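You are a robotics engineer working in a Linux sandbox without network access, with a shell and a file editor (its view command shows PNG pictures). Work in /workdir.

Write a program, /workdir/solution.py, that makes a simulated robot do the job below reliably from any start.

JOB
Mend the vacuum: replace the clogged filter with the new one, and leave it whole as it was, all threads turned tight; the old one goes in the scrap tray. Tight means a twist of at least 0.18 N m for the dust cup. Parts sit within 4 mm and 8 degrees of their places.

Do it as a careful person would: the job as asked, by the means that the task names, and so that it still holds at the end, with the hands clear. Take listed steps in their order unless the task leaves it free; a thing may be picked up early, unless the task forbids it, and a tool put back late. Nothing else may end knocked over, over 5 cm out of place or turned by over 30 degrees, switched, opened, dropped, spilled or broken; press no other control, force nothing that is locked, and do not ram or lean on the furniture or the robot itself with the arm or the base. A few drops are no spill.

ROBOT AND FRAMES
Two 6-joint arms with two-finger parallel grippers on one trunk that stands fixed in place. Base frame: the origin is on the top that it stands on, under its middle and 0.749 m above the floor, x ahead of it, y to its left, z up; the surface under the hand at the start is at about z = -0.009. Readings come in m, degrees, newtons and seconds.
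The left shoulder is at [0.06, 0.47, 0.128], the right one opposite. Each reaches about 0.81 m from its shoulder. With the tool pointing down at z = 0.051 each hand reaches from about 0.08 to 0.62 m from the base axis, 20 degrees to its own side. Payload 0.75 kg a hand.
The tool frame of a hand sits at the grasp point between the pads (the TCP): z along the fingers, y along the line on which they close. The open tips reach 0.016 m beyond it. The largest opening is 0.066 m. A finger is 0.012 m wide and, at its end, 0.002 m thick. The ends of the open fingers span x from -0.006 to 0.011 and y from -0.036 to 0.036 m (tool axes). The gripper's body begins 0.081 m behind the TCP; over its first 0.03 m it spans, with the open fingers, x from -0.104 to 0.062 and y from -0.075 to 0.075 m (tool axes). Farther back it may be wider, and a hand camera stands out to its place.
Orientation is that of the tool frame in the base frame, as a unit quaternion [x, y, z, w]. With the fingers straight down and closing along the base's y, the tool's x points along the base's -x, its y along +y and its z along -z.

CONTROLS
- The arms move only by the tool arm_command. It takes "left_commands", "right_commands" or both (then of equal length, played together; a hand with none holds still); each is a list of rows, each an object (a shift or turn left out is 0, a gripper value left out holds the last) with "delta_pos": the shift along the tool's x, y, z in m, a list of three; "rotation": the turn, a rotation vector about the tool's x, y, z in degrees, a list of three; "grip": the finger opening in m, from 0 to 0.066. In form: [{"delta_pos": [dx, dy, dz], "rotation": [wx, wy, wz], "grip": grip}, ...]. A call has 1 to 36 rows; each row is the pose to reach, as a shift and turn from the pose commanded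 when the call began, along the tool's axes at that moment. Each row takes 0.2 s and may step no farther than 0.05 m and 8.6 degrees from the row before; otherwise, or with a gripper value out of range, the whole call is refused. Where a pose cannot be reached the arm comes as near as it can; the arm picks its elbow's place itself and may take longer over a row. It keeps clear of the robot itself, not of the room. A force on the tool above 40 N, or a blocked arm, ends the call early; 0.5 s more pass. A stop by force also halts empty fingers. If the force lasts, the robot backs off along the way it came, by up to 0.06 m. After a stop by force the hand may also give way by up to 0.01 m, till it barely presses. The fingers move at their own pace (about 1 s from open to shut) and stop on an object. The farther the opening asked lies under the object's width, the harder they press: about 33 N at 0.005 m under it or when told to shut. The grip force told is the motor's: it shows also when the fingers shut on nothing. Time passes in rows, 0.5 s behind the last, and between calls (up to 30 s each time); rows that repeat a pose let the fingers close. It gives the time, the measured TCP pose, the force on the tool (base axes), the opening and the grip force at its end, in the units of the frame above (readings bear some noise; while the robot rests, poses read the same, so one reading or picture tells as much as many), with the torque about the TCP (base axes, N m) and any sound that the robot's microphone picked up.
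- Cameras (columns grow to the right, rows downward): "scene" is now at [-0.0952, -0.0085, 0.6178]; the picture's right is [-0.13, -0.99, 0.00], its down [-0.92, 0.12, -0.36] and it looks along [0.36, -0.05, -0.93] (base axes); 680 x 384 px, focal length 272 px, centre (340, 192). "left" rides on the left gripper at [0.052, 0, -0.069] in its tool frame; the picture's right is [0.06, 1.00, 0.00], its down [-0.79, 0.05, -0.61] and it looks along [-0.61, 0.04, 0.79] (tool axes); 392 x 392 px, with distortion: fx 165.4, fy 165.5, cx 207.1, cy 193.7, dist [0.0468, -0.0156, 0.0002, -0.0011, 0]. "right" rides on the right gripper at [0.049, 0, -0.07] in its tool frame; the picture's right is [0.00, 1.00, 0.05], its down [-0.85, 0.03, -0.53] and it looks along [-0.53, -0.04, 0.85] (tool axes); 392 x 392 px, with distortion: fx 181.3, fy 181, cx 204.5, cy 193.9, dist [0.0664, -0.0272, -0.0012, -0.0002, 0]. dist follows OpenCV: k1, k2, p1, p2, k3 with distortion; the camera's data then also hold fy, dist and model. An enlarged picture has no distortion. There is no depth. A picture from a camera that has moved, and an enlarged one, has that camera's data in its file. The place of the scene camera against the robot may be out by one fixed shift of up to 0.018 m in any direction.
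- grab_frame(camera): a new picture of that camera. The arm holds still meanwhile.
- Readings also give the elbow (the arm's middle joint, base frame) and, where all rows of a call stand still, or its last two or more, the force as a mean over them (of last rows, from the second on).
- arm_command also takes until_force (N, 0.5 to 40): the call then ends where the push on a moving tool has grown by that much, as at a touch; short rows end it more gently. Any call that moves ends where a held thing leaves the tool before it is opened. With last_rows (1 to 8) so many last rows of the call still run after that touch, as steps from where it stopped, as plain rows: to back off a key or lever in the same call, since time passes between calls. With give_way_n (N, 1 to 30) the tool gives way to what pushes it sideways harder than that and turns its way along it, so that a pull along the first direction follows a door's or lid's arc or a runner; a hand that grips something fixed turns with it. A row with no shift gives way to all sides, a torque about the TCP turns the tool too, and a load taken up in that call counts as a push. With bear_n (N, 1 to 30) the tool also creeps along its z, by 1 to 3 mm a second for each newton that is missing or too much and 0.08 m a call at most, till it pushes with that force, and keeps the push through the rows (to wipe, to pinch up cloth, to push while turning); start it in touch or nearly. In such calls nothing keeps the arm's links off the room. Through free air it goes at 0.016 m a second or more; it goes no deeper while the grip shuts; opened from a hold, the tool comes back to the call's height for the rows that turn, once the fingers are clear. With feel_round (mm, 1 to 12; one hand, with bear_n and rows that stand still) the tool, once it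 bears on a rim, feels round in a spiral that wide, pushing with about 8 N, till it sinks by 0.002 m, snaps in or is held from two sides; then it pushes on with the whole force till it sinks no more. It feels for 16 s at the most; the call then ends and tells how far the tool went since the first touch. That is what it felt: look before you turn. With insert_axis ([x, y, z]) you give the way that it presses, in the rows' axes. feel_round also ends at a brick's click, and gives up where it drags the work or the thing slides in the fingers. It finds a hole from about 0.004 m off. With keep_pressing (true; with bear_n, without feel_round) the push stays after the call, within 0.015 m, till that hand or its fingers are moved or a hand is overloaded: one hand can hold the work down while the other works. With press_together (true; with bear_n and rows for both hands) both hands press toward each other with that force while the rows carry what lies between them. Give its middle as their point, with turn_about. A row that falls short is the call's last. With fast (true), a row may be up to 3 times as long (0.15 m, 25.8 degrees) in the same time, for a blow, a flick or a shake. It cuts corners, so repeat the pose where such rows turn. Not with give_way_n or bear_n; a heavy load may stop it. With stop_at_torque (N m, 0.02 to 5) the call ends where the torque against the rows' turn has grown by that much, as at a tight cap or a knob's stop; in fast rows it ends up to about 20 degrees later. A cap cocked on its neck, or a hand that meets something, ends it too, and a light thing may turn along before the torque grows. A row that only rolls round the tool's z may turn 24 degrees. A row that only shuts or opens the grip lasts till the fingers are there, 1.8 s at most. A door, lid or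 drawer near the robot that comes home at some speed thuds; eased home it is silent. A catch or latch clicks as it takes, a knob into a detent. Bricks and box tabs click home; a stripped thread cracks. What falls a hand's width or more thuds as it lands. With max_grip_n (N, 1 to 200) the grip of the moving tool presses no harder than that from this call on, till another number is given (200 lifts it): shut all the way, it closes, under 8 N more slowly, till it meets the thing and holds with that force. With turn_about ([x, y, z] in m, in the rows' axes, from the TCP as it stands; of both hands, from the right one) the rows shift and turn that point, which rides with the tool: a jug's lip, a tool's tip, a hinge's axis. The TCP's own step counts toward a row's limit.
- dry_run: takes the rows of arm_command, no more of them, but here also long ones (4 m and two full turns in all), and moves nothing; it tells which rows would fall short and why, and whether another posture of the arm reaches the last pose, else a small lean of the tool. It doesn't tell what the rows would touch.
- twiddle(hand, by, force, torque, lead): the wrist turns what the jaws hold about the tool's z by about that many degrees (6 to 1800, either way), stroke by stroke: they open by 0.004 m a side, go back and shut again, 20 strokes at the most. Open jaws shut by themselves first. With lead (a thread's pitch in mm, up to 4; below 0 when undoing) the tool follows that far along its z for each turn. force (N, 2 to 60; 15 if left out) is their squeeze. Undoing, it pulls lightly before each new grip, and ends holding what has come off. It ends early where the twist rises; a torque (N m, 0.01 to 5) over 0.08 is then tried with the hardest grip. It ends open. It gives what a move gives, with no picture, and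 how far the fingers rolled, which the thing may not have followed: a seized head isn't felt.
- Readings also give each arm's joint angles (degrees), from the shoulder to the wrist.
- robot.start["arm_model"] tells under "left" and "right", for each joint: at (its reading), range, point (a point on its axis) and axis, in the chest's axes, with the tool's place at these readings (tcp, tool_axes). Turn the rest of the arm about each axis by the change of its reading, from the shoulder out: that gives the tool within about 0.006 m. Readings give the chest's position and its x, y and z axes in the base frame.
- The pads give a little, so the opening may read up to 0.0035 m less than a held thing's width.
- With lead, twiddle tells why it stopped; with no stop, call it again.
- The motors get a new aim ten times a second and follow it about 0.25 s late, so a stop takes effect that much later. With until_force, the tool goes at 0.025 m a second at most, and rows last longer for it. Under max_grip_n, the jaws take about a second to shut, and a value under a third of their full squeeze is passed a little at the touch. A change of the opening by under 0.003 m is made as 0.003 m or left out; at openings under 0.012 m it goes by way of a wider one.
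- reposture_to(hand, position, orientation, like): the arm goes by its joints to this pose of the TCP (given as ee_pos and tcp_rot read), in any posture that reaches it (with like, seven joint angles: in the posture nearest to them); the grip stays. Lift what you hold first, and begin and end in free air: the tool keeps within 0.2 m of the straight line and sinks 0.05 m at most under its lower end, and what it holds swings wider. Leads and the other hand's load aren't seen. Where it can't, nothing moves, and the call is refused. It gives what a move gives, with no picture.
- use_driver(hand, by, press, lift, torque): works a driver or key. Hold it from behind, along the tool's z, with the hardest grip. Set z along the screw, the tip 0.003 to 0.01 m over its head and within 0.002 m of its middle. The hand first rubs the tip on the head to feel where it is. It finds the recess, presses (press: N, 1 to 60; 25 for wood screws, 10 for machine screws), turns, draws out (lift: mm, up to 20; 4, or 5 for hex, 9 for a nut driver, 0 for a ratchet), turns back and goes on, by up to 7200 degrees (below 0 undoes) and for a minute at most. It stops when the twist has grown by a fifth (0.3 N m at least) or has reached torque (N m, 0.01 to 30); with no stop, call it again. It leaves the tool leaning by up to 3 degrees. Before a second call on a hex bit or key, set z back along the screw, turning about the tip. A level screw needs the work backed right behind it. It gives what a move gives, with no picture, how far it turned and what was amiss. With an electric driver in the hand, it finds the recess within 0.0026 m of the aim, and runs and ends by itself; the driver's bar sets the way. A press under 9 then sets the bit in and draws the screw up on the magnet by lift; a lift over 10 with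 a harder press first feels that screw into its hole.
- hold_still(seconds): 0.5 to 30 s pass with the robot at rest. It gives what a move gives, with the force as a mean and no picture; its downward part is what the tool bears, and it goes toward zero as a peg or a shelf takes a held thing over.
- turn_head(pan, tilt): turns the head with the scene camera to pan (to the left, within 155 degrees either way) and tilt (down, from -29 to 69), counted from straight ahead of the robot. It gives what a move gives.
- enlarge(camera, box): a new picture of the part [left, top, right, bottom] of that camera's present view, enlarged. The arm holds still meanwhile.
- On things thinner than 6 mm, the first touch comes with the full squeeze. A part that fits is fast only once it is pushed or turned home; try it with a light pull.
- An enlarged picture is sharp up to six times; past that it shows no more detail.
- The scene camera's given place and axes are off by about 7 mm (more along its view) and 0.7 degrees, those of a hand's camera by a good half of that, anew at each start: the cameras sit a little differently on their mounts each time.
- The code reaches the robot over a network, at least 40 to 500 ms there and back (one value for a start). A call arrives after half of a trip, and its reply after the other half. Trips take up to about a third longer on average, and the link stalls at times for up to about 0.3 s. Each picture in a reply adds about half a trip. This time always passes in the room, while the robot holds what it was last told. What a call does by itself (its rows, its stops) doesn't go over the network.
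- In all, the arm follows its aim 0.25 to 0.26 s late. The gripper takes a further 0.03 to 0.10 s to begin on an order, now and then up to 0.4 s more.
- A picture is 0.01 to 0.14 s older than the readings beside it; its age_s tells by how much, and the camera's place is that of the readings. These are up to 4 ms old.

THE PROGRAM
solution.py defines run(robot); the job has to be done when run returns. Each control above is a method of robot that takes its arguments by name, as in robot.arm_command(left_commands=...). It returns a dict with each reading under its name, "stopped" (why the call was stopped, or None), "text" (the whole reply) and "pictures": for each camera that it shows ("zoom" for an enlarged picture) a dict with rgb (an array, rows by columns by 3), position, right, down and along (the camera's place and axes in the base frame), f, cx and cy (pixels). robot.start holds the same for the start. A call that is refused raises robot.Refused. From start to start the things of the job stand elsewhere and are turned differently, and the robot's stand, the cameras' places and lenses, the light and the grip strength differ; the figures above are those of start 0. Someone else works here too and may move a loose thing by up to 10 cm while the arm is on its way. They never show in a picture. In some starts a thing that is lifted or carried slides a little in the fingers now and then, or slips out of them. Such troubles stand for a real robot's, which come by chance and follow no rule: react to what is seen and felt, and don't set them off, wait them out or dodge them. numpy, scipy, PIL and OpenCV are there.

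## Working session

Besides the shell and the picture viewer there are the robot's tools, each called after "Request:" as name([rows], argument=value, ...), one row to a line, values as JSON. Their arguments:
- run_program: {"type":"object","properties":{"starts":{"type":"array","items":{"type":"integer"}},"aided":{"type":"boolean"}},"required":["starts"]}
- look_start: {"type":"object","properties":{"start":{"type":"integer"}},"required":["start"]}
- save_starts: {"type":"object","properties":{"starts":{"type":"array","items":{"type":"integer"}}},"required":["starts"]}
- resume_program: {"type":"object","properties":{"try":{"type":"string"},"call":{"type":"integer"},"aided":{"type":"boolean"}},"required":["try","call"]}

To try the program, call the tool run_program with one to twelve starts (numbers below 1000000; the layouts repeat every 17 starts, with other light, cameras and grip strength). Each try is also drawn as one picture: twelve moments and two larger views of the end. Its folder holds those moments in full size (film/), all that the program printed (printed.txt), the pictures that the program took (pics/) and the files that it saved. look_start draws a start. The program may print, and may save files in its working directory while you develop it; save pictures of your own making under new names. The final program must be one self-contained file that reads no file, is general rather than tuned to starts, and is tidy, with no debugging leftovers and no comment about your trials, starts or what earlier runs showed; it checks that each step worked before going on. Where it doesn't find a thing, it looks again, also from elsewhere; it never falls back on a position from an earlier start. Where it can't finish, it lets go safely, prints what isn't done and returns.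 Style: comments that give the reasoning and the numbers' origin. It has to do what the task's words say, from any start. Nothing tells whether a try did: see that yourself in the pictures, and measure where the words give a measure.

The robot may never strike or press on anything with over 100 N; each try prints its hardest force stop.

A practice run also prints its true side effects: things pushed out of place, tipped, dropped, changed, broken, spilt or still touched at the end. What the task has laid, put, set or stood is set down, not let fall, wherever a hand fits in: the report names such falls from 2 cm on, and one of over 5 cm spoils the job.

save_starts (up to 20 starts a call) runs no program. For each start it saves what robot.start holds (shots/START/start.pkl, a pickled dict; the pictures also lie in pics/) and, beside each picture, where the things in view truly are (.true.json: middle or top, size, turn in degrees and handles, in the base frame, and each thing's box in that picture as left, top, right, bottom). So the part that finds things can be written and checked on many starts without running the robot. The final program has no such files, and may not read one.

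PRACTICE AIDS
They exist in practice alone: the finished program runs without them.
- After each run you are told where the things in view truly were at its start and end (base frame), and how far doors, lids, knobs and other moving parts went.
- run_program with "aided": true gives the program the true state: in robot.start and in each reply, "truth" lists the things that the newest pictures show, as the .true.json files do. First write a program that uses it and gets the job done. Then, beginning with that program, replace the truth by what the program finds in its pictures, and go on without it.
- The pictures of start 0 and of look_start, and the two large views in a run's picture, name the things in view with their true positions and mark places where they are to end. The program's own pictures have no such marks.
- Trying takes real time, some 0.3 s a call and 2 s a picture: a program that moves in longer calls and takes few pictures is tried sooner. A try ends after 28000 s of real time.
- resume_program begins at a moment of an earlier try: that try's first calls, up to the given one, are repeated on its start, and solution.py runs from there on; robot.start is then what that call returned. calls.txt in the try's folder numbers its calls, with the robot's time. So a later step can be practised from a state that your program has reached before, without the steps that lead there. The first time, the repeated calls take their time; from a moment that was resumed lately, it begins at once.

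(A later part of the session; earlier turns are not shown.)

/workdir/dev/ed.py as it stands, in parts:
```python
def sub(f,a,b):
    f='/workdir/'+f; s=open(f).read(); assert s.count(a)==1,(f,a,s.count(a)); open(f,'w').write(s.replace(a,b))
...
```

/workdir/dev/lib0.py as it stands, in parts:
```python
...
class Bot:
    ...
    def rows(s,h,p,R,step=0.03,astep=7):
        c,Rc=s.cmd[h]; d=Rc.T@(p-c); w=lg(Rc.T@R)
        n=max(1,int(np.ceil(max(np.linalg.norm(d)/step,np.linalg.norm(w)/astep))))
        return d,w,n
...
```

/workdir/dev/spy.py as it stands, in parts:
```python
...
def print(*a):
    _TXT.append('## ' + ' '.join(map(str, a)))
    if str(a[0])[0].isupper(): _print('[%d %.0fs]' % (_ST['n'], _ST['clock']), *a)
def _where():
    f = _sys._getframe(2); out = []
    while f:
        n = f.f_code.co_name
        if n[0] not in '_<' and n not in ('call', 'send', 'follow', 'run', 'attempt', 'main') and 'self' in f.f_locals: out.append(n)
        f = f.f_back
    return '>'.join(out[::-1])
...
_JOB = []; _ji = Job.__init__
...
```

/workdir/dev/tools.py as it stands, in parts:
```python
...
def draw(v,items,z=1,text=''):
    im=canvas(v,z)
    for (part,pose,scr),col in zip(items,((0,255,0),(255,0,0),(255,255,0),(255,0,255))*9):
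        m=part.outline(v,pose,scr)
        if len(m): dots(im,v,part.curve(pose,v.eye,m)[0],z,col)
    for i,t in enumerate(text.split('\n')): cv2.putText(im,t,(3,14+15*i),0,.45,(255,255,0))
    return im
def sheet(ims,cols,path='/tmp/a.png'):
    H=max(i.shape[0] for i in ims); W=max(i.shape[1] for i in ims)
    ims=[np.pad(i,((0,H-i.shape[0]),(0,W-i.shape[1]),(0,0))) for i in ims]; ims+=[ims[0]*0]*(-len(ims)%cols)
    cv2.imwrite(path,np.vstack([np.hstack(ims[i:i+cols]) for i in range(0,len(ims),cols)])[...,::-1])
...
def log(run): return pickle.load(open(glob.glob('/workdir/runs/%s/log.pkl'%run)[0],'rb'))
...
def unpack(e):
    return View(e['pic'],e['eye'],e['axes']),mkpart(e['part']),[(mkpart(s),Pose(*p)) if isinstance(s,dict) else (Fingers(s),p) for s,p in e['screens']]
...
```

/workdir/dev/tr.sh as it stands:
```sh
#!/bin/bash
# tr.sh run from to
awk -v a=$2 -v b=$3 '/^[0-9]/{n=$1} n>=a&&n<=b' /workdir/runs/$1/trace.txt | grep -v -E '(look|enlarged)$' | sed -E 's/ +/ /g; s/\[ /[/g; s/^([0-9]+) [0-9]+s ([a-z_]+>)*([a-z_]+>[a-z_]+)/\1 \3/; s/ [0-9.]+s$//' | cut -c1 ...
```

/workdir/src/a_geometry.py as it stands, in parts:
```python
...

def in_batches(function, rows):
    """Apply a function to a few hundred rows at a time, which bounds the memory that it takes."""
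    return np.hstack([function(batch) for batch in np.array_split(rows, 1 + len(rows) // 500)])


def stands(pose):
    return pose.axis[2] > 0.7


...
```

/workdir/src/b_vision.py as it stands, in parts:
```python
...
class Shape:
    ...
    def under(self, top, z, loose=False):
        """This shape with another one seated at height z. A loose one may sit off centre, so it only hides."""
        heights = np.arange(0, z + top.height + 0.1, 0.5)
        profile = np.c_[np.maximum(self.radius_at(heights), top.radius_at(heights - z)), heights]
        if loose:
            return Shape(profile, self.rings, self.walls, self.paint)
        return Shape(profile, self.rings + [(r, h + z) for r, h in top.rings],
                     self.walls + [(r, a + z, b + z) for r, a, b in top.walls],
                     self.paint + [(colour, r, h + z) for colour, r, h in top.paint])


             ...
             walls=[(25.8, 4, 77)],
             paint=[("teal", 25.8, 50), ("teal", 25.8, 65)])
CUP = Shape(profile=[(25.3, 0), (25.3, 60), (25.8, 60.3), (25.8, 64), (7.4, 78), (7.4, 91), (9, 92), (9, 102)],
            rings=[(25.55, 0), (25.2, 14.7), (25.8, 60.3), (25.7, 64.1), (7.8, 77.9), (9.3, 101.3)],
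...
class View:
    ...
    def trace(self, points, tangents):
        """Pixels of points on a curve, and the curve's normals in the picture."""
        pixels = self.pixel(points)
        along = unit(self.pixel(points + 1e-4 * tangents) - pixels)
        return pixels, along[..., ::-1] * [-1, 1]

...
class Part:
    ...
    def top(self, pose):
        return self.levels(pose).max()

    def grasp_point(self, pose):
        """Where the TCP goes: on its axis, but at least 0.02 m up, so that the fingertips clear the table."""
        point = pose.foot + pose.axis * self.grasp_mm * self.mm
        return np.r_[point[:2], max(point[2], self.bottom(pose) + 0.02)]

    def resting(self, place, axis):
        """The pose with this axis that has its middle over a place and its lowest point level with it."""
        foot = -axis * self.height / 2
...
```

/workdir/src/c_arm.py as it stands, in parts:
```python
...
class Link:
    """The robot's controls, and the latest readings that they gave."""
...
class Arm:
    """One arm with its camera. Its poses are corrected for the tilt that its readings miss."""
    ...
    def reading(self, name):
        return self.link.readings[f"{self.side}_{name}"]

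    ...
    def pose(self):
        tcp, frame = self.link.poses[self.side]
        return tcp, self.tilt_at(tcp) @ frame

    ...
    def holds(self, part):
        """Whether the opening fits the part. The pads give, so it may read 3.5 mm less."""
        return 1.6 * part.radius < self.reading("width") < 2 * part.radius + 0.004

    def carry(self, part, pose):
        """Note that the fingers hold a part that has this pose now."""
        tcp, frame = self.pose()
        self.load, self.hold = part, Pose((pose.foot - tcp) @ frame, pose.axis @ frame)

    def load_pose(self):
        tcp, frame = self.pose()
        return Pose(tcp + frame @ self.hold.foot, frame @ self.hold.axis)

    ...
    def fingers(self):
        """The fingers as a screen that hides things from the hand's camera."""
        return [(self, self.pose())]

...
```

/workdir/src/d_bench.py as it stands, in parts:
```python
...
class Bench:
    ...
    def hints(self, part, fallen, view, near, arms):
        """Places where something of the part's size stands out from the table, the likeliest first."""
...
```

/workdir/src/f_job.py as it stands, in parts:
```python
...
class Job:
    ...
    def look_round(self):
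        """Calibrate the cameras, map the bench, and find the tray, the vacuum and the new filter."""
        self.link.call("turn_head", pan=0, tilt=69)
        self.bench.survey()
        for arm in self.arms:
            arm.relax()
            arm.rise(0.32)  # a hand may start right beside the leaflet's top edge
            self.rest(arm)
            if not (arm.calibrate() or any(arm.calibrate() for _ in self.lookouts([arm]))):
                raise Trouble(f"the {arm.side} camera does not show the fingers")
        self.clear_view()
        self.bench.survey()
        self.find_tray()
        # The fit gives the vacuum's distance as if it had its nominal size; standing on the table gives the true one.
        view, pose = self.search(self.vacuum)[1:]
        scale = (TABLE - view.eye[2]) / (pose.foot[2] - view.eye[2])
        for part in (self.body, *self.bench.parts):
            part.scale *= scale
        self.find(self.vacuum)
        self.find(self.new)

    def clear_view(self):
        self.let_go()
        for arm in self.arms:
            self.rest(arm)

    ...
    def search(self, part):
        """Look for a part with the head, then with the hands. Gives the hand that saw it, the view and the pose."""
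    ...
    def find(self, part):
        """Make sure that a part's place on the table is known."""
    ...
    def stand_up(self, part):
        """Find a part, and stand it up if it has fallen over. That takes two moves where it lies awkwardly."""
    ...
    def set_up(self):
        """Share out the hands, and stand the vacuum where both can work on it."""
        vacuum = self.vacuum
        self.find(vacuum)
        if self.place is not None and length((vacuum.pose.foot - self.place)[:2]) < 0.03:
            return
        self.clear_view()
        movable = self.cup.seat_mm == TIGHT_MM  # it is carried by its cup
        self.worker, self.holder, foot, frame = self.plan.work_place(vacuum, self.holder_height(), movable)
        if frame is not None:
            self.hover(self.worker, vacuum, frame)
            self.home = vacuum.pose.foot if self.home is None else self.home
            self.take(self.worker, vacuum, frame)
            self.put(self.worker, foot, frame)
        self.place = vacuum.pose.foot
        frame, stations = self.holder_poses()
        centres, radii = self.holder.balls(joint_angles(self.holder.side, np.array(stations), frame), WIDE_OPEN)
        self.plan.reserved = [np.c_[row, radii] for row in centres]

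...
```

View /workdir/runs/045_start85/film.png

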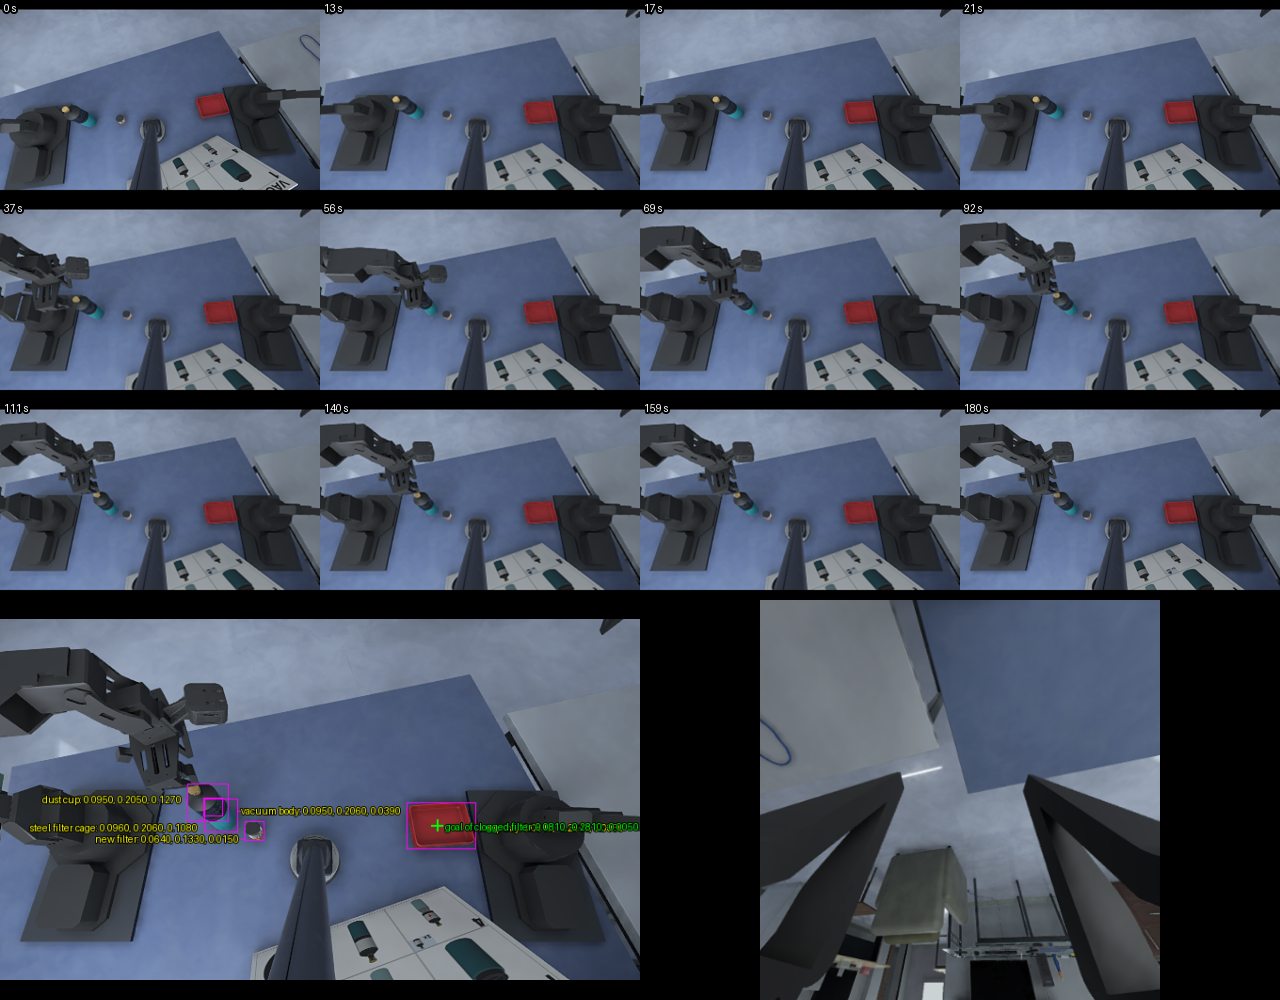

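```bash
cd /workdir; cat > /tmp/v2.py <<'E'
exec(open('/workdir/dev/tools.py').read())
for e in log('045_start85'):
    if e['kind']=='call' and e['n'] in (38,):
        print(e['rep']['text']); print(list(e['rep'].keys())); print(len(e['args']['left_commands']))
E
python3 /tmp/v2.py; grep -l -i -E "slipped|left the tool|leaves the tool" runs/*/printed.txt runs/*/trace.txt; echo; cat runs/*/printed.txt | grep -o "Trouble: .*" | cut -c1-70 | sed -E 's/row [0-9]+.*//' | sort | uniq -c | sort -rn | head -40
```

```text
clock: 56.3
left_ee_pos: [0.117, 0.2057, 0.1434]
left_tcp_rot: [0.625, 0.779, 0.036, 0.002]
left_wrist_force: [2.6, -9.7, 0.7]
left_torque: [-0.4, 0.06, -0.05]
left_width: 0.0566
left_gripper_force: 0.5
left_joint angles: [80.2, -12.5, 0.0, 120.2, -3.3, 74.9, 3.6]
left_elbow: [0.0589, 0.477, 0.434]
right_ee_pos: [0.2999, -0.4697, 0.3257]
right_tcp_rot: [-0.003, 1.0, -0.001, -0.003]
right_wrist_force: [4.8, 0.3, 5.2]
right_torque: [0.02, 0.3, 0.0]
right_width: 0.066
right_gripper_force: 0.1
right_joint angles: [0.1, -19.3, 0.0, 91.0, -0.1, 108.8, -0.3]
right_elbow: [0.0168, -0.4701, 0.431]
left joints allow a turn about the tool's z of: [170.0, -170.0]
chest position: [0.0, 0.0, 0.1279]
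chest axes: [[1.0, 0.0, 0.0], [0.0, 1.0, 0.0], [0.0, 0.0, 1.0]]
head pan, tilt: [-0.1, 68.8]
stops so far: 1, the hardest at 40 N
stopped in row 7 (left hand): the force on the tool passed its limit at 40 N (the readings are from after the stop); the commanded pose is now the measured one
['stopped', 'text', 'clock', 'left_ee_pos', 'left_tcp_rot', 'left_wrist_force', 'left_torque', 'left_width', 'left_gripper_force', 'left_joint angles', 'left_elbow', 'right_ee_pos', 'right_tcp_rot', 'right_wrist_force', 'right_torque', 'right_width', 'right_gripper_force', 'right_joint angles', 'right_elbow', "left joints allow a turn about the tool's z of", 'chest position', 'chest axes', 'head pan, tilt', 'stops so far', 'stopped in row 7 (left hand)', 'truth', 'pictures']
13
runs/016_start2/printed.txt
runs/022_start20/printed.txt
runs/016_start2/trace.txt
runs/022_start20/trace.txt

     96 Trouble: _knock() missing 1 required positional argument: 'rng'.
     23 Trouble: the dust cup is not where it was.
     18 Trouble: the left arm has no clear way.
     17 Trouble: the right arm was stopped: stopped in 
     16 Trouble: the new filter is not where it was.
     12 Trouble: the right arm was stopped: out of reach.
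     12 Trouble: the left arm was stopped: stopped in 
     12 Trouble: the clogged filter is out of reach.
     12 Trouble: the cage is not where it was.
     12 Trouble: reposture_to was refused: it found no way there; nothing move
      9 Trouble: the dust cup is not to be seen.
      7 Trouble: the dust cup is not between the fingers.
      6 Trouble: the new filter is not to be seen.
      6 Trouble: the fingers did not shut on the clogged filter.
      6 Trouble: the clogged filter is not between the fingers.
      5 Trouble: the vacuum is not to be seen.
      5 Trouble: the cage is not to be seen on the body.
      4 Trouble: the vacuum is not between the fingers.
      4 Trouble: the vacuum has slid in the fingers.
      4 Trouble: the new filter has been moved.
      4 Trouble: the clogged filter is not where it was.
      3 Trouble: the vacuum slid in the fingers.
      3 Trouble: the vacuum is not where it was.
      3 Trouble: the cage has been moved.
      2 Trouble: the dust cup has slid in the fingers.
      1 Trouble: the fingers did not shut on the cage.
      1 Trouble: the dust cup slipped out of the fingers.
      1 Trouble: the dust cup has swung in the fingers.
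      1 Trouble: the dust cup has been moved.
      1 Trouble: the cage slid in the fingers.
```

```bash
cd /workdir; cat > /tmp/s3.py <<'E'
import glob,re,numpy as np,collections
G=[]
for f in sorted(glob.glob('/workdir/runs/*/trace.txt')):
    r=f.split('/')[-2]
    for l in open(f):
        m=re.match(r'(\d+) \d+s (\S+) [lr] \[.*? w([\d.]+) g(-?\d+)',l)
        if m and 24<float(m[3])<58 and not re.search('release|calibrate',m[2]): G.append((int(m[4]),r,m[1],m[2][-40:],m[3]))
G.sort(); print(len(G),np.percentile([g[0] for g in G],[0,.1,.5,1,5,50,95,100]))
seen=collections.Counter()
for g in G:
    if g[0]<18:
        seen[g[1]]+=1
        if seen[g[1]]<3: print(g)
print(seen)
E
python3 /tmp/s3.py
```

```text
17001 [ 0.  0. 21. 21. 24. 32. 33. 34.]
(0, '045_start85', '38', 'get_ready>set_up>put>bring>travel', '56.6')
(0, '045_start85', '39', '>set_up>put>bring>travel>relax>reposture', '54.9')
Counter({'045_start85': 39})
```

```bash
cd /workdir; for r in 016_start2 022_start20; do echo == $r; n=$(grep -n -i -E "slipped|left the tool|leaves the tool" runs/$r/trace.txt | head -1 | cut -d: -f1); sed -n "$((n-7)),$((n+4))p" runs/$r/trace.txt | sed -E 's/ +/ /g' | cut -c1-420; done; grep -E '^38 ' runs/045_start85/trace.txt; echo; grep -E "slid|swung" runs/*/printed.txt | cut -c1-120
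```

```text
== 016_start2
63 129s remove>unscrew>regrip>grip r [172.8 -59.2 129.5] F[ 4 10 0] T0.07 w52.8 g33
64 134s remove>unscrew>go r [172.7 -59.8 131.5] F[ 0 0 -8] T0.01 w52.8 g34 {dust cup [176 -64 138] t0 y-127.0}
65 136s remove>unscrew>shift>go r [172.7 -59.8 134.3] F[ 1 0 -10] T0.01 w52.8 g33 {dust cup [176 -64 140] t0 y-127.0}
66 137s remove>unscrew>go r [172.7 -59.2 132.9] F[ 4 16 2] T-0.03 w52.8 g32
67 138s remove>unscrew>regrip>grip r [172.6 -59. 132.2] F[ 4 17 3] T-0.02 w65.8 g0 {dust cup [177 -64 136] t0 y-127.0}
68 144s remove>unscrew>regrip>settle>go r [172.4 -59.9 131.2] F[ 2 2 -2] T-0.01 w65.8 g0
69 146s remove>unscrew>regrip>grip r [172.9 -60.1 131.2] F[ 4 13 4] T-0.01 w54.2 g34
70 151s remove>unscrew>go r [190.1 -62.6 138.4] F[0 0 0] T0.0 w0.0 g26 !! stopped in row 24 (right hand): the held thing left the tool; the commanded pose is now the measured one {body [173 -59 44] t11 y-75.0} {cage [162 -51 115] t11 y-75.0} {dust cup [158 -50 138] t11 y-133.0} {clogged filter [163 -52 108] t11 y-75.0}
71 152s remove>unscrew>go>relax>reposture r [190.1 -62.6 138.4] F[ 0 0 -1] T0.0 w0.0 g25
## CRASH remove:1414>unscrew:1437>go:616>follow:611 Missing('the dust cup slipped out of the fingers')
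== 022_start20
## RAISED in remove>lift>shift>go
## Trouble: the right arm was stopped: stopped in row 11 (right hand): the force on the tool passed its limit at 40 N (the readings are from after the stop); the commanded pose is now the measured one.
88 168s recover>relax>reposture r [ 316.3 -109.6 184.5] F[4 4 2] T-0.03 w52.6 g29
89 168s recover>sight_load>look
 fit dust cup: q0.26 foot [ 315.9 -112.1 133.9] d [0.3 0. 0.1] ax [1.5 2.6] 0.0s
 fit dust cup: q0.51 foot [ 313.4 -111.3 118.5] d [ 3.9 -0.4 -15.7] ax [2.4 1.5] 0.5s
 fit dust cup: q0.51 foot [ 313.4 -111.3 118.5] d [ 44.2 -10.1 -48.8] ax [2.4 1.5] 3.3s
90 180s recover>put>bring>travel r [ 322. -225.3 220.1] F[-6 -6 -7] T0.03 w0.0 g23 !! stopped in row 28 (right hand): the held thing left the tool; the commanded pose is now the measured one {body [ 314 -112 97] t44 y-149.0} {cage [ 327 -163 147] t46 y-150.0} {dust cup [ 330 -175 165] t44 y-43.0} {clogged filter [ 326 -158 143] t50 y-152.0}
91 181s recover>put>bring>travel>relax>reposture r [ 322. -225.4 220.1] F[2 2 1] T-0.01 w0.0 g23
## RAISED in recover>put>bring>travel
## Trouble: the dust cup slipped out of the fingers.
92 182s recover>relax>reposture r [ 322. -225.4 220.1] F[2 2 1] T0.01 w0.0 g23
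38 56s get_ready>set_up>put>bring>travel l [117.  205.7 143.4] F[  3 -10   1] T-0.05 w56.6 g0 !! stopped in row 7 (left hand): the force on the tool passed its limit at 40 N (the readings are from after the stop); the commanded pose is now the measured one   {body [ 97 210  39] t3 y152.0} {cage [100 209 109] t3 y149.0} {dust cup [101 210 128] t3 y-131.0} {clogged filter [100 210 102] t3 y150.0} {leaflet [-205 -107  122] t0 y108.0}

runs/021_start14/printed.txt:[40 50s] Trouble: the vacuum has slid in the fingers.
runs/021_start23/printed.txt:[81 154s] Trouble: the dust cup has swung in the fingers.
runs/023_start35/printed.txt:[269 505s] Trouble: the dust cup has slid in the fingers.
runs/024_start42/printed.txt:[460 888s] Trouble: the vacuum has slid in the fingers.
runs/024_start42/printed.txt:[488 935s] Trouble: the vacuum has slid in the fingers.
runs/024_start46/printed.txt:[46 55s] Trouble: the vacuum has slid in the fingers.
runs/024_start51/printed.txt:[282 494s] Trouble: the dust cup has slid in the fingers.
runs/025_start46/printed.txt:[53 62s] Trouble: the vacuum slid in the fingers.
runs/025_start63/printed.txt:[49 59s] Trouble: the vacuum slid in the fingers.
runs/026_start85/printed.txt:[456 896s] Trouble: the vacuum slid in the fingers.
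runs/045_start96/printed.txt:[968 2064s] Trouble: the cage slid in the fingers.
```

```bash
cd /workdir; cat > /tmp/e2.py <<'E'
exec(open('/workdir/dev/ed.py').read())
sub('src/c_arm.py','''        """Whether the opening fits the part. The pads give, so it may read 3.5 mm less."""
        return 1.6 * part.radius < self.reading("width") < 2 * part.radius + 0.004
''','''        """Whether the opening fits the part (it may read 3.5 mm less) and the fingers squeeze, with 20 N or more.

        Fingers that lose their load in a stop by force stay as wide as they were, but slack.
        """
        return 1.6 * part.radius < self.reading("width") < 2 * part.radius + 0.004 and self.reading("gripper_force") > 8
''')
sub('src/a_geometry.py','''def in_batches(''','''def in_batches(''') 
sub('src/b_vision.py','''                     self.paint + [(colour, r, h + z) for colour, r, h in top.paint])
''','''                     self.paint + [(colour, r, h + z) for colour, r, h in top.paint], dips=self.dips)
''')
sub('src/b_vision.py','''             paint=[("teal", 25.8, 50), ("teal", 25.8, 65)])
''','''             paint=[("teal", 25.8, 50), ("teal", 25.8, 65)],
             dips=(0,))
''')
sub('src/b_vision.py','''        """Where the TCP goes: on its axis, but at least 0.02 m up, so that the fingertips clear the table."""
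        point = pose.foot + pose.axis * self.grasp_mm * self.mm
''','''        """Where the TCP goes: on its axis, but at least 0.02 m up, so that the fingertips clear the table.

        A fallen vacuum is taken by the end of its heavy body, or it would swing in the fingers.
        """
        point = pose.foot + pose.axis * self.mm * (self.grasp_mm if stands(pose) else min(self.grasp_mm, 68))
''')
sub('src/f_job.py','''        vacuum = self.vacuum
        self.find(vacuum)
''','''        vacuum = self.vacuum
        self.stand_up(vacuum)
''')
sub('src/f_job.py','''        self.clear_view()
        self.find(self.vacuum)
        if self.home''','''        self.stand_up(self.vacuum)
        self.clear_view()
        if self.home''')
E
python3 /tmp/e2.py
cat > dev/drop.py <<'E'

_call0 = Link.call
_DR = {}
def _call1(self, control, **k):
    job = _JOB[0] if _JOB else None
    if job and control == "arm_command":
        if not _DR:
            rng = _DR["rng"] = np.random.default_rng(int(abs(self.robot.start["left_ee_pos"][0] + self.robot.start["right_ee_pos"][1]) * 1e5) + _SEED)
            _DR["todo"] = _PLAN(rng); print("Drops", _DR["todo"])
        side = "left" if "left_commands" in k else "right"; arm = [a for a in job.arms if a.side == side][0]; rows = k[side + "_commands"]
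        w = _where()
        if arm.load and "bring" in w and len(rows) > 8 and arm.load.name in _DR["todo"] and _DR["todo"][arm.load.name] in w:
            del _DR["todo"][arm.load.name]
            i = int(_DR["rng"].integers(len(rows) // 3, len(rows) - 3))
            rows[i]["grip"] = min(arm.reading("width") + 0.007, 0.066); k[side + "_commands"] = rows[:i + (5 if arm.load.name == "vacuum" else 3)]
            rep = dict(_call0(self, control, **k)); rep["stopped"] = rep["stopped"] or "dropped"
            _call0(self, "hold_still", seconds=2)
            name = "vacuum body" if arm.load.name == "vacuum" else arm.load.name
            print("Dropped", arm.load.name, "from", np.round(arm.load_pose().foot, 3), [(x["centre"], x["tilt"]) for x in _call0(self, "grab_frame", camera="scene").get("truth", []) if name in x["name"]])
            return rep
    return _call0(self, control, **k)
Link.call = _call1
_SEED = 0
def _PLAN(rng):
    other = [("cage", "remove"), ("cage", "insert"), ("new filter", "insert"), ("clogged filter", "remove"), ("clogged filter", "scrap")][rng.integers(5)]
    return dict([("vacuum", "set_up"), ("dust cup", ["remove", "insert"][rng.integers(2)]), other])
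E
./build.sh dev dev/drop.py; awk 'length>120{print FILENAME": "FNR}' src/*.py
```

```text
2080 solution.py
```

Request:
run_program(starts=[85,96,110,115,46,63,100,117], aided=true)

```text
start 85: the program ran to its end; ended at 2015 s after 766 calls; force stops 0; side effects: none; picture: runs/046_start85/film.png
truly, at the start (base frame, m): vacuum body middle [0.078, 0.271, 0.038], turned 139.0 degrees; new filter middle [0.064, 0.133, 0.015], turned -154.0 degrees; steel filter cage middle [0.078, 0.271, 0.108], turned 139.0 degrees; dust cup middle [0.078, 0.271, 0.127], turned -139.0 degrees; clogged filter middle [0.078, 0.271, 0.101], turned 139.0 degrees; scrap tray inside top [0.081, -0.281, -0.005], turned 94.0 degrees; scrap tray middle [0.081, -0.281, 0.005], turned 94.0 degrees
truly, at the end (base frame, m): vacuum body middle [0.077, 0.271, 0.038], turned 139.0 degrees; new filter middle [0.077, 0.272, 0.101], turned 46.0 degrees; steel filter cage middle [0.077, 0.271, 0.108], turned 139.0 degrees; dust cup middle [0.077, 0.271, 0.126], turned 83.0 degrees; clogged filter middle [0.068, -0.271, 0.019], turned -163.0 degrees; scrap tray inside top [0.08, -0.281, -0.005], turned 94.0 degrees; scrap tray middle [0.08, -0.281, 0.005], turned 94.0 degrees
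[3 4s] Drops {'vacuum': 'set_up', 'dust cup': 'remove', 'clogged filter': 'scrap'}
[39 60s] Dropped vacuum from [0.165 0.104 0.021] [([0.117, 0.173, 0.038], 0)]
[40 61s] Trouble: the vacuum slipped out of the fingers.
[180 355s] Dropped dust cup from [0.219 0.222 0.034] [([0.278, 0.245, 0.018], 90)]
[181 357s] Trouble: the dust cup slipped out of the fingers.
[521 1526s] Trouble: the dust cup slid in the fingers.
[706 1895s] Dropped clogged filter from [ 0.178 -0.119  0.071] [([0.223, -0.081, 0.015], 0)]
[707 1897s] Trouble: the clogged filter slipped out of the fingers.

start 96: the program ran to its end; ended at 3374 s after 991 calls; force stops 0; side effects: none; picture: runs/046_start96/film.png
truly, at the start (base frame, m): vacuum body middle [0.306, -0.255, 0.04], turned -122.0 degrees; new filter middle [0.286, -0.068, 0.017], turned -24.0 degrees; steel filter cage middle [0.306, -0.255, 0.108], turned -122.0 degrees; dust cup middle [0.306, -0.255, 0.126], turned -45.0 degrees; clogged filter middle [0.306, -0.255, 0.101], turned -122.0 degrees; scrap tray inside top [0.258, 0.075, -0.003], turned 166.0 degrees
truly, at the end (base frame, m): vacuum body middle [0.306, -0.257, 0.04], turned 9.0 degrees; new filter middle [0.306, -0.257, 0.101], turned 20.0 degrees; steel filter cage middle [0.307, -0.256, 0.108], turned -9.0 degrees; dust cup middle [0.306, -0.257, 0.126], turned 56.0 degrees; clogged filter middle [0.262, 0.083, 0.021], turned -126.0 degrees; scrap tray inside top [0.258, 0.075, -0.003], turned 166.0 degrees
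[3 4s] Drops {'vacuum': 'set_up', 'dust cup': 'remove', 'clogged filter': 'scrap'}
[40 64s] Dropped vacuum from [ 0.197 -0.194  0.022] [([0.175, -0.257, 0.019], 90)]
[41 66s] Trouble: the vacuum slipped out of the fingers.
[376 1574s] Dropped dust cup from [ 0.269 -0.282  0.171] [([0.372, -0.408, 0.02], 90)]
[377 1576s] Trouble: the dust cup slipped out of the fingers.
[904 3210s] Dropped clogged filter from [0.28  0.051 0.069] [([0.326, 0.02, 0.017], 0)]
[905 3211s] Trouble: the clogged filter slipped out of the fingers.

start 110: the program ran to its end; ended at 1901 s after 796 calls; force stops 0; side effects: none; picture: runs/046_start110/film.png
truly, at the start (base frame, m): vacuum body middle [0.136, -0.286, 0.035], turned -172.0 degrees; new filter middle [0.166, 0.082, 0.013], turned -111.0 degrees; steel filter cage middle [0.136, -0.286, 0.102], turned -172.0 degrees; dust cup middle [0.136, -0.286, 0.119], turned -172.0 degrees; scrap tray inside top [0.313, 0.34, -0.006], turned -109.0 degrees; scrap tray middle [0.313, 0.34, 0.004], turned -109.0 degrees
truly, at the end (base frame, m): vacuum body middle [0.136, -0.286, 0.035], turned -170.0 degrees; steel filter cage middle [0.136, -0.287, 0.102], turned -164.0 degrees; dust cup middle [0.136, -0.286, 0.119], turned -103.0 degrees; clogged filter middle [0.309, 0.331, 0.017], turned 176.0 degrees; scrap tray inside top [0.314, 0.34, -0.006], turned -109.0 degrees; scrap tray middle [0.314, 0.34, 0.004], turned -109.0 degrees
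[3 3s] Drops {'vacuum': 'set_up', 'dust cup': 'insert', 'clogged filter': 'scrap'}
[330 546s] Dropped dust cup from [ 0.219 -0.295  0.173] [([0.33, -0.261, 0.016], 90)]
[331 547s] Trouble: the dust cup slipped out of the fingers.
[723 1791s] Dropped clogged filter from [0.347 0.189 0.069] [([0.346, 0.115, 0.013], 0)]
[724 1792s] Trouble: the clogged filter slipped out of the fingers.

start 115: the program ran to its end; ended at 2287 s after 653 calls; force stops 0; side effects: none; picture: runs/046_start115/film.png
truly, at the start (base frame, m): vacuum body middle [0.317, -0.322, 0.039], turned -59.0 degrees; new filter middle [0.235, -0.501, 0.016], turned -126.0 degrees; steel filter cage middle [0.317, -0.322, 0.105], turned -59.0 degrees; dust cup middle [0.317, -0.322, 0.123], turned 53.0 degrees; clogged filter middle [0.317, -0.322, 0.098], turned -59.0 degrees; scrap tray inside top [0.109, 0.276, -0.003], turned -134.0 degrees; scrap tray middle [0.109, 0.276, 0.007], turned -134.0 degrees
truly, at the end (base frame, m): vacuum body middle [0.3, -0.181, 0.039], turned -172.0 degrees; new filter middle [0.3, -0.181, 0.098], turned 32.0 degrees; steel filter cage middle [0.33, -0.149, 0.012], turned 52.0 degrees; dust cup middle [0.3, -0.32, 0.044], turned 20.0 degrees; clogged filter middle [0.062, -0.097, 0.016], turned 151.0 degrees; scrap tray inside top [0.109, 0.276, -0.003], turned -134.0 degrees; scrap tray middle [0.109, 0.276, 0.007], turned -134.0 degrees
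[3 4s] Drops {'vacuum': 'set_up', 'dust cup': 'insert', 'cage': 'insert'}
[41 70s] Dropped vacuum from [ 0.301 -0.185  0.023] [([0.312, -0.252, 0.043], 41)]
[42 72s] Trouble: the vacuum slipped out of the fingers.
[453 1840s] Trouble: the new filter is not where it was.
[541 2027s] Dropped cage from [ 0.414 -0.271  0.172] [([0.33, -0.149, 0.012], 90)]
[542 2029s] Trouble: the cage slipped out of the fingers.
[566 2079s] Trouble: the cage is not where it was.
[585 2120s] Trouble: the cage is not where it was.
[604 2161s] Trouble: the cage is not where it was.
[624 2207s] Trouble: the cage is not where it was.
[646 2258s] Trouble: the cage is not where it was.
[653 2286s] Not done: fit the cage; fit the dust cup; turn the dust cup tight; put the clogged filter in the scrap tray; leave the vacuum in its place.

start 46: the program ran to its end; ended at 934 s after 588 calls; force stops 0; side effects: the hand isn't clear of kv cage; picture: runs/046_start46/film.png
truly, at the start (base frame, m): vacuum body middle [0.1, -0.078, 0.039], turned -136.0 degrees; new filter middle [0.079, -0.186, 0.018], turned -82.0 degrees; steel filter cage middle [0.1, -0.078, 0.103], turned -136.0 degrees; dust cup middle [0.1, -0.078, 0.12], turned -35.0 degrees; scrap tray inside top [0.215, 0.225, 0.0], turned -131.0 degrees; vacuum leaflet middle [0.345, -0.17, 0.125], turned -131.0 degrees; scrap tray middle [0.215, 0.225, 0.009], turned -131.0 degrees
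truly, at the end (base frame, m): vacuum body middle [0.179, -0.112, 0.039], turned -137.0 degrees; new filter middle [0.18, -0.113, 0.096], turned -66.0 degrees; steel filter cage middle [0.022, -0.09, 0.014], turned 141.0 degrees; dust cup middle [0.026, -0.262, 0.044], turned 116.0 degrees; clogged filter middle [0.046, -0.124, 0.018], turned -53.0 degrees; scrap tray inside top [0.215, 0.225, 0.0], turned -131.0 degrees; vacuum leaflet middle [0.345, -0.17, 0.125], turned -131.0 degrees; scrap tray middle [0.215, 0.225, 0.009], turned -131.0 degrees
[3 3s] Drops {'vacuum': 'set_up', 'dust cup': 'insert', 'cage': 'remove'}
[158 271s] Dropped cage from [ 0.044 -0.127  0.138] [([0.023, -0.092, 0.014], 90)]
[159 272s] Trouble: the cage slipped out of the fingers.
[349 587s] Trouble: the cage is not where it was.
[528 897s] Trouble: the cage is not between the fingers.
[532 901s] Trouble: the right arm was stopped: out of reach.
[536 905s] Trouble: the right arm was stopped: out of reach.
[540 908s] Trouble: the right arm was stopped: out of reach.
[544 912s] Trouble: the right arm was stopped: out of reach.
[548 916s] Trouble: the right arm was stopped: out of reach.
[552 920s] Trouble: the right arm was stopped: out of reach.
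[556 923s] Trouble: the right arm was stopped: out of reach.
[560 927s] Trouble: the right arm was stopped: out of reach.
[564 930s] Trouble: the right arm was stopped: out of reach.
[568 934s] Trouble: the right arm was stopped: out of reach.
[568 934s] Not done: fit the cage; fit the dust cup; turn the dust cup tight; put the clogged filter in the scrap tray; leave the vacuum in its place.

start 63: the program ran to its end; ended at 1522 s after 804 calls; force stops 0; side effects: none; picture: runs/046_start63/film.png
truly, at the start (base frame, m): vacuum body middle [0.1, -0.078, 0.039], turned -136.0 degrees; new filter middle [0.079, -0.186, 0.018], turned -82.0 degrees; dust cup middle [0.1, -0.078, 0.12], turned -35.0 degrees; scrap tray inside top [0.215, 0.225, 0.0], turned -131.0 degrees; vacuum leaflet middle [0.345, -0.17, 0.125], turned -131.0 degrees; scrap tray middle [0.215, 0.225, 0.009], turned -131.0 degrees
truly, at the end (base frame, m): vacuum body middle [0.1, -0.078, 0.039], turned -138.0 degrees; new filter middle [0.1, -0.079, 0.096], turned -96.0 degrees; steel filter cage middle [0.099, -0.079, 0.103], turned -128.0 degrees; dust cup middle [0.1, -0.078, 0.119], turned -157.0 degrees; clogged filter middle [0.218, 0.22, 0.021], turned -73.0 degrees; scrap tray inside top [0.215, 0.225, 0.0], turned -131.0 degrees; vacuum leaflet middle [0.345, -0.17, 0.125], turned -131.0 degrees; scrap tray middle [0.215, 0.225, 0.009], turned -131.0 degrees
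[3 3s] Drops {'vacuum': 'set_up', 'dust cup': 'insert', 'new filter': 'insert'}
[193 357s] Dropped new filter from [ 0.142 -0.13   0.13 ] [([0.127, -0.147, 0.018], 0)]
[194 358s] Trouble: the new filter slipped out of the fingers.
[350 601s] Dropped dust cup from [ 0.121 -0.141  0.144] [([0.079, -0.094, 0.02], 90)]
[351 602s] Trouble: the dust cup slipped out of the fingers.
[533 998s] Trouble: the right arm was stopped: out of reach.

start 100: the program ran to its end; ended at 1865 s after 794 calls; force stops 0; side effects: none; picture: runs/046_start100/film.png
truly, at the start (base frame, m): vacuum body middle [0.46, -0.122, 0.036], turned -179.0 degrees; new filter middle [0.253, -0.272, 0.013], turned -160.0 degrees; steel filter cage middle [0.46, -0.122, 0.102], turned -179.0 degrees; dust cup middle [0.46, -0.122, 0.12], turned -139.0 degrees; clogged filter middle [0.46, -0.122, 0.096], turned -179.0 degrees; scrap tray inside top [0.175, -0.075, -0.005], turned 139.0 degrees; scrap tray middle [0.175, -0.075, 0.004], turned 139.0 degrees; vacuum leaflet middle [0.648, -0.068, 0.115], turned -97.0 degrees
truly, at the end (base frame, m): vacuum body middle [0.46, -0.127, 0.036], turned 179.0 degrees; new filter middle [0.173, -0.077, 0.017], turned -132.0 degrees; steel filter cage middle [0.46, -0.128, 0.102], turned -161.0 degrees; dust cup middle [0.46, -0.127, 0.119], turned 80.0 degrees; clogged filter middle [0.46, -0.127, 0.096], turned -108.0 degrees; scrap tray inside top [0.175, -0.075, -0.005], turned 139.0 degrees
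[3 3s] Drops {'vacuum': 'set_up', 'dust cup': 'insert', 'clogged filter': 'remove'}
[190 337s] Dropped clogged filter from [ 0.192 -0.284  0.127] [([0.225, -0.275, 0.013], 0)]
[191 338s] Trouble: the clogged filter slipped out of the fingers.
[270 468s] Trouble: the cage has been moved.
[348 606s] Dropped dust cup from [ 0.427 -0.261  0.174] [([0.354, -0.347, 0.016], 90)]
[349 608s] Trouble: the dust cup slipped out of the fingers.

start 117: the program ran to its end; ended at 2063 s after 775 calls; force stops 0; side effects: none; picture: runs/046_start117/film.png
truly, at the start (base frame, m): vacuum body middle [0.46, -0.122, 0.036], turned -179.0 degrees; new filter middle [0.253, -0.272, 0.013], turned -160.0 degrees; steel filter cage middle [0.46, -0.122, 0.102], turned -179.0 degrees; dust cup middle [0.46, -0.122, 0.12], turned -139.0 degrees; clogged filter middle [0.46, -0.122, 0.096], turned -179.0 degrees; scrap tray inside top [0.175, -0.075, -0.005], turned 139.0 degrees; scrap tray middle [0.175, -0.075, 0.004], turned 139.0 degrees
truly, at the end (base frame, m): vacuum body middle [0.46, -0.128, 0.036], turned 178.0 degrees; new filter middle [0.46, -0.128, 0.096], turned 56.0 degrees; steel filter cage middle [0.46, -0.128, 0.102], turned -144.0 degrees; dust cup middle [0.46, -0.128, 0.119], turned -176.0 degrees; clogged filter middle [0.176, -0.079, 0.017], turned -179.0 degrees; scrap tray inside top [0.175, -0.074, -0.005], turned 139.0 degrees
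[3 3s] Drops {'vacuum': 'set_up', 'dust cup': 'insert', 'clogged filter': 'remove'}
[183 354s] Dropped clogged filter from [ 0.23  -0.23   0.132] [([0.265, -0.219, 0.013], 0)]
[184 356s] Trouble: the clogged filter slipped out of the fingers.
[300 571s] Dropped dust cup from [ 0.387 -0.182  0.174] [([0.586, -0.486, 0.016], 90)]
[301 572s] Trouble: the dust cup slipped out of the fingers.
```

```bash
cd /workdir; cat > /tmp/x1.py <<'E'
exec(open('/workdir/dev/tools.py').read())
out=[]
for f in sorted(glob.glob('/workdir/runs/*/log.pkl')):
    r=f.split('/')[-2]
    if int(r[:3])<21: continue
    try: L=log(r)
    except Exception as x: continue
    for e in L:
        if e['kind']=='fit' and 'filter' in e['part']['name'] and e['fit'] and e['fit'][1]>0.55 and (e['where'].endswith(('hover>sight>locate','clasp>locate'))):
            e=dict(e,run=r); e.pop('seeds'); out.append(e)
    del L
pickle.dump(out,open('/tmp/filters.pkl','wb')); print(len(out))
ims=[]
for r in ('046_start100','046_start85','046_start96','046_start63','024_start42','025_start59'):
  row=[]
  for nm,w in (('new','install>take>hover'),('new','install>take>clasp'),('clog','remove'),('clog','scrap>take>hover'),('clog','scrap>take>clasp')):
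    es=[e for e in out if e['run']==r and nm in e['part']['name'] and w in e['where']]
    if es:
        e=es[-1]; v,p,scr=unpack(e); row.append(cv2.resize(draw(v,[],1,'%s %s %d'%(r,nm,e['n'])),(260,260)))
    else: row.append(np.zeros((260,260,3),np.uint8))
  ims+=row
sheet(ims,5)
E
python3 /tmp/x1.py; dev/tr.sh 046_start46 520 536 330;  dev/tr.sh 046_start63 528 536 330
```

```text
989
 fit cage: NONE
 fit cage: q0.64 foot [28.9 -96.2 28.7] d [0.5 -24.2 16.6] ax [-42.9 38. ]
 fit cage: q0.52 foot [-1.7 -69.1 27.8] d [-0. 0.1 -0.8] ax [42.9 -38. ]
522 hover>travel r [12.4 -81.5 73.5] F[1 0 6] T0.12 w65.7 g0
 fit cage: q0.55 foot [30.7 -101.7 14.9] d [-1.4 -3. 2.7] ax [-42.1 38.7]
 fit cage: NONE
526 clasp>settle r [10.9 -82.9 73.3] F[-1 -1 3] T-0.1 w65.7 g0
527 clasp>go r [11.3 -83.1 17.6] F[1 4 6] T0.16 w65.7 g0
 fit cage: NONE
## RAISED in install>stage>stand_up>take>clasp
## Trouble: the cage is not between the fingers.
529 relax>reposture l [298.8 469.8 329.3] F[-2 0 -4] T0.01 w65.8 g0
530 recover>grip l [298.8 469.8 329.3] F[0 1 -4] T-0.05 w65.8 g0
REFUSED recover>relax>reposture reposture_to it found no way there; nothing moved
## RAISED in recover>relax>reposture
531 recover>grip r [11.3 -83.1 17.6] F[2 3 5] T0.14 w65.7 g0
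532 rise>go r [11.4 -83.2 17.5] F[1 0 -3] T-0.18 w65.7 g0
REFUSED recover>rise>go>relax>reposture reposture_to it found no way there; nothing moved
## RAISED in recover>rise>go>relax>reposture
## RAISED in recover>rise>go
## Trouble: the right arm was stopped: out of reach.
533 relax>reposture l [298.8 469.8 329.3] F[-1 -1 -3] T-0.03 w65.8 g0
534 recover>grip l [298.8 469.8 329.3] F[-2 0 -3] T-0.04 w65.8 g0
REFUSED recover>relax>reposture reposture_to it found no way there; nothing moved
## RAISED in recover>relax>reposture
535 recover>grip r [11.4 -83.2 17.5] F[0 0 -2] T-0.13 w65.7 g0
536 rise>go r [11.2 -83.6 17.1] F[1 1 -4] T-0.13 w65.7 g0
REFUSED recover>rise>go>relax>reposture reposture_to it found no way there; nothing moved
## RAISED in recover>rise>go>relax>reposture
## RAISED in recover>rise>go
## Trouble: the right arm was stopped: out of reach.
528 hover>travel r [80.6 -96.2 85.7] F[0 5 4] T0.01 w66.1 g0
 fit dust cup: q0.67 foot [71.4 -137. 15.3] d [-8.1 6.4 -2.7] ax [2.1 57.2]
530 hover>go r [72.1 -91.1 75.4] F[0 -17 0] T0.05 w66.1 g0
 fit dust cup: q0.68 foot [71.1 -137.5 15.5] d [-0.3 -0.5 0.1] ax [2.1 57.2]
532 clasp>go r [71.9 -90.6 44.6] F[0 4 4] T-0.04 w66.1 g0
533 relax>reposture r [71.9 -90.7 44.6] F[0 -6 -3] T0.02 w66.1 g0
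## RAISED in install>stage>stand_up>take>clasp>go
## Trouble: the right arm was stopped: out of reach.
534 relax>reposture l [301. 471.3 328.6] F[-2 0 -5] T0.0 w65.5 g0
535 recover>grip l [301. 471.3 328.6] F[-1 0 -4] T-0.01 w65.5 g0
536 relax>reposture r [71.9 -90.7 44.6] F[0 -6 -2] T0.02 w66.1 g0
```

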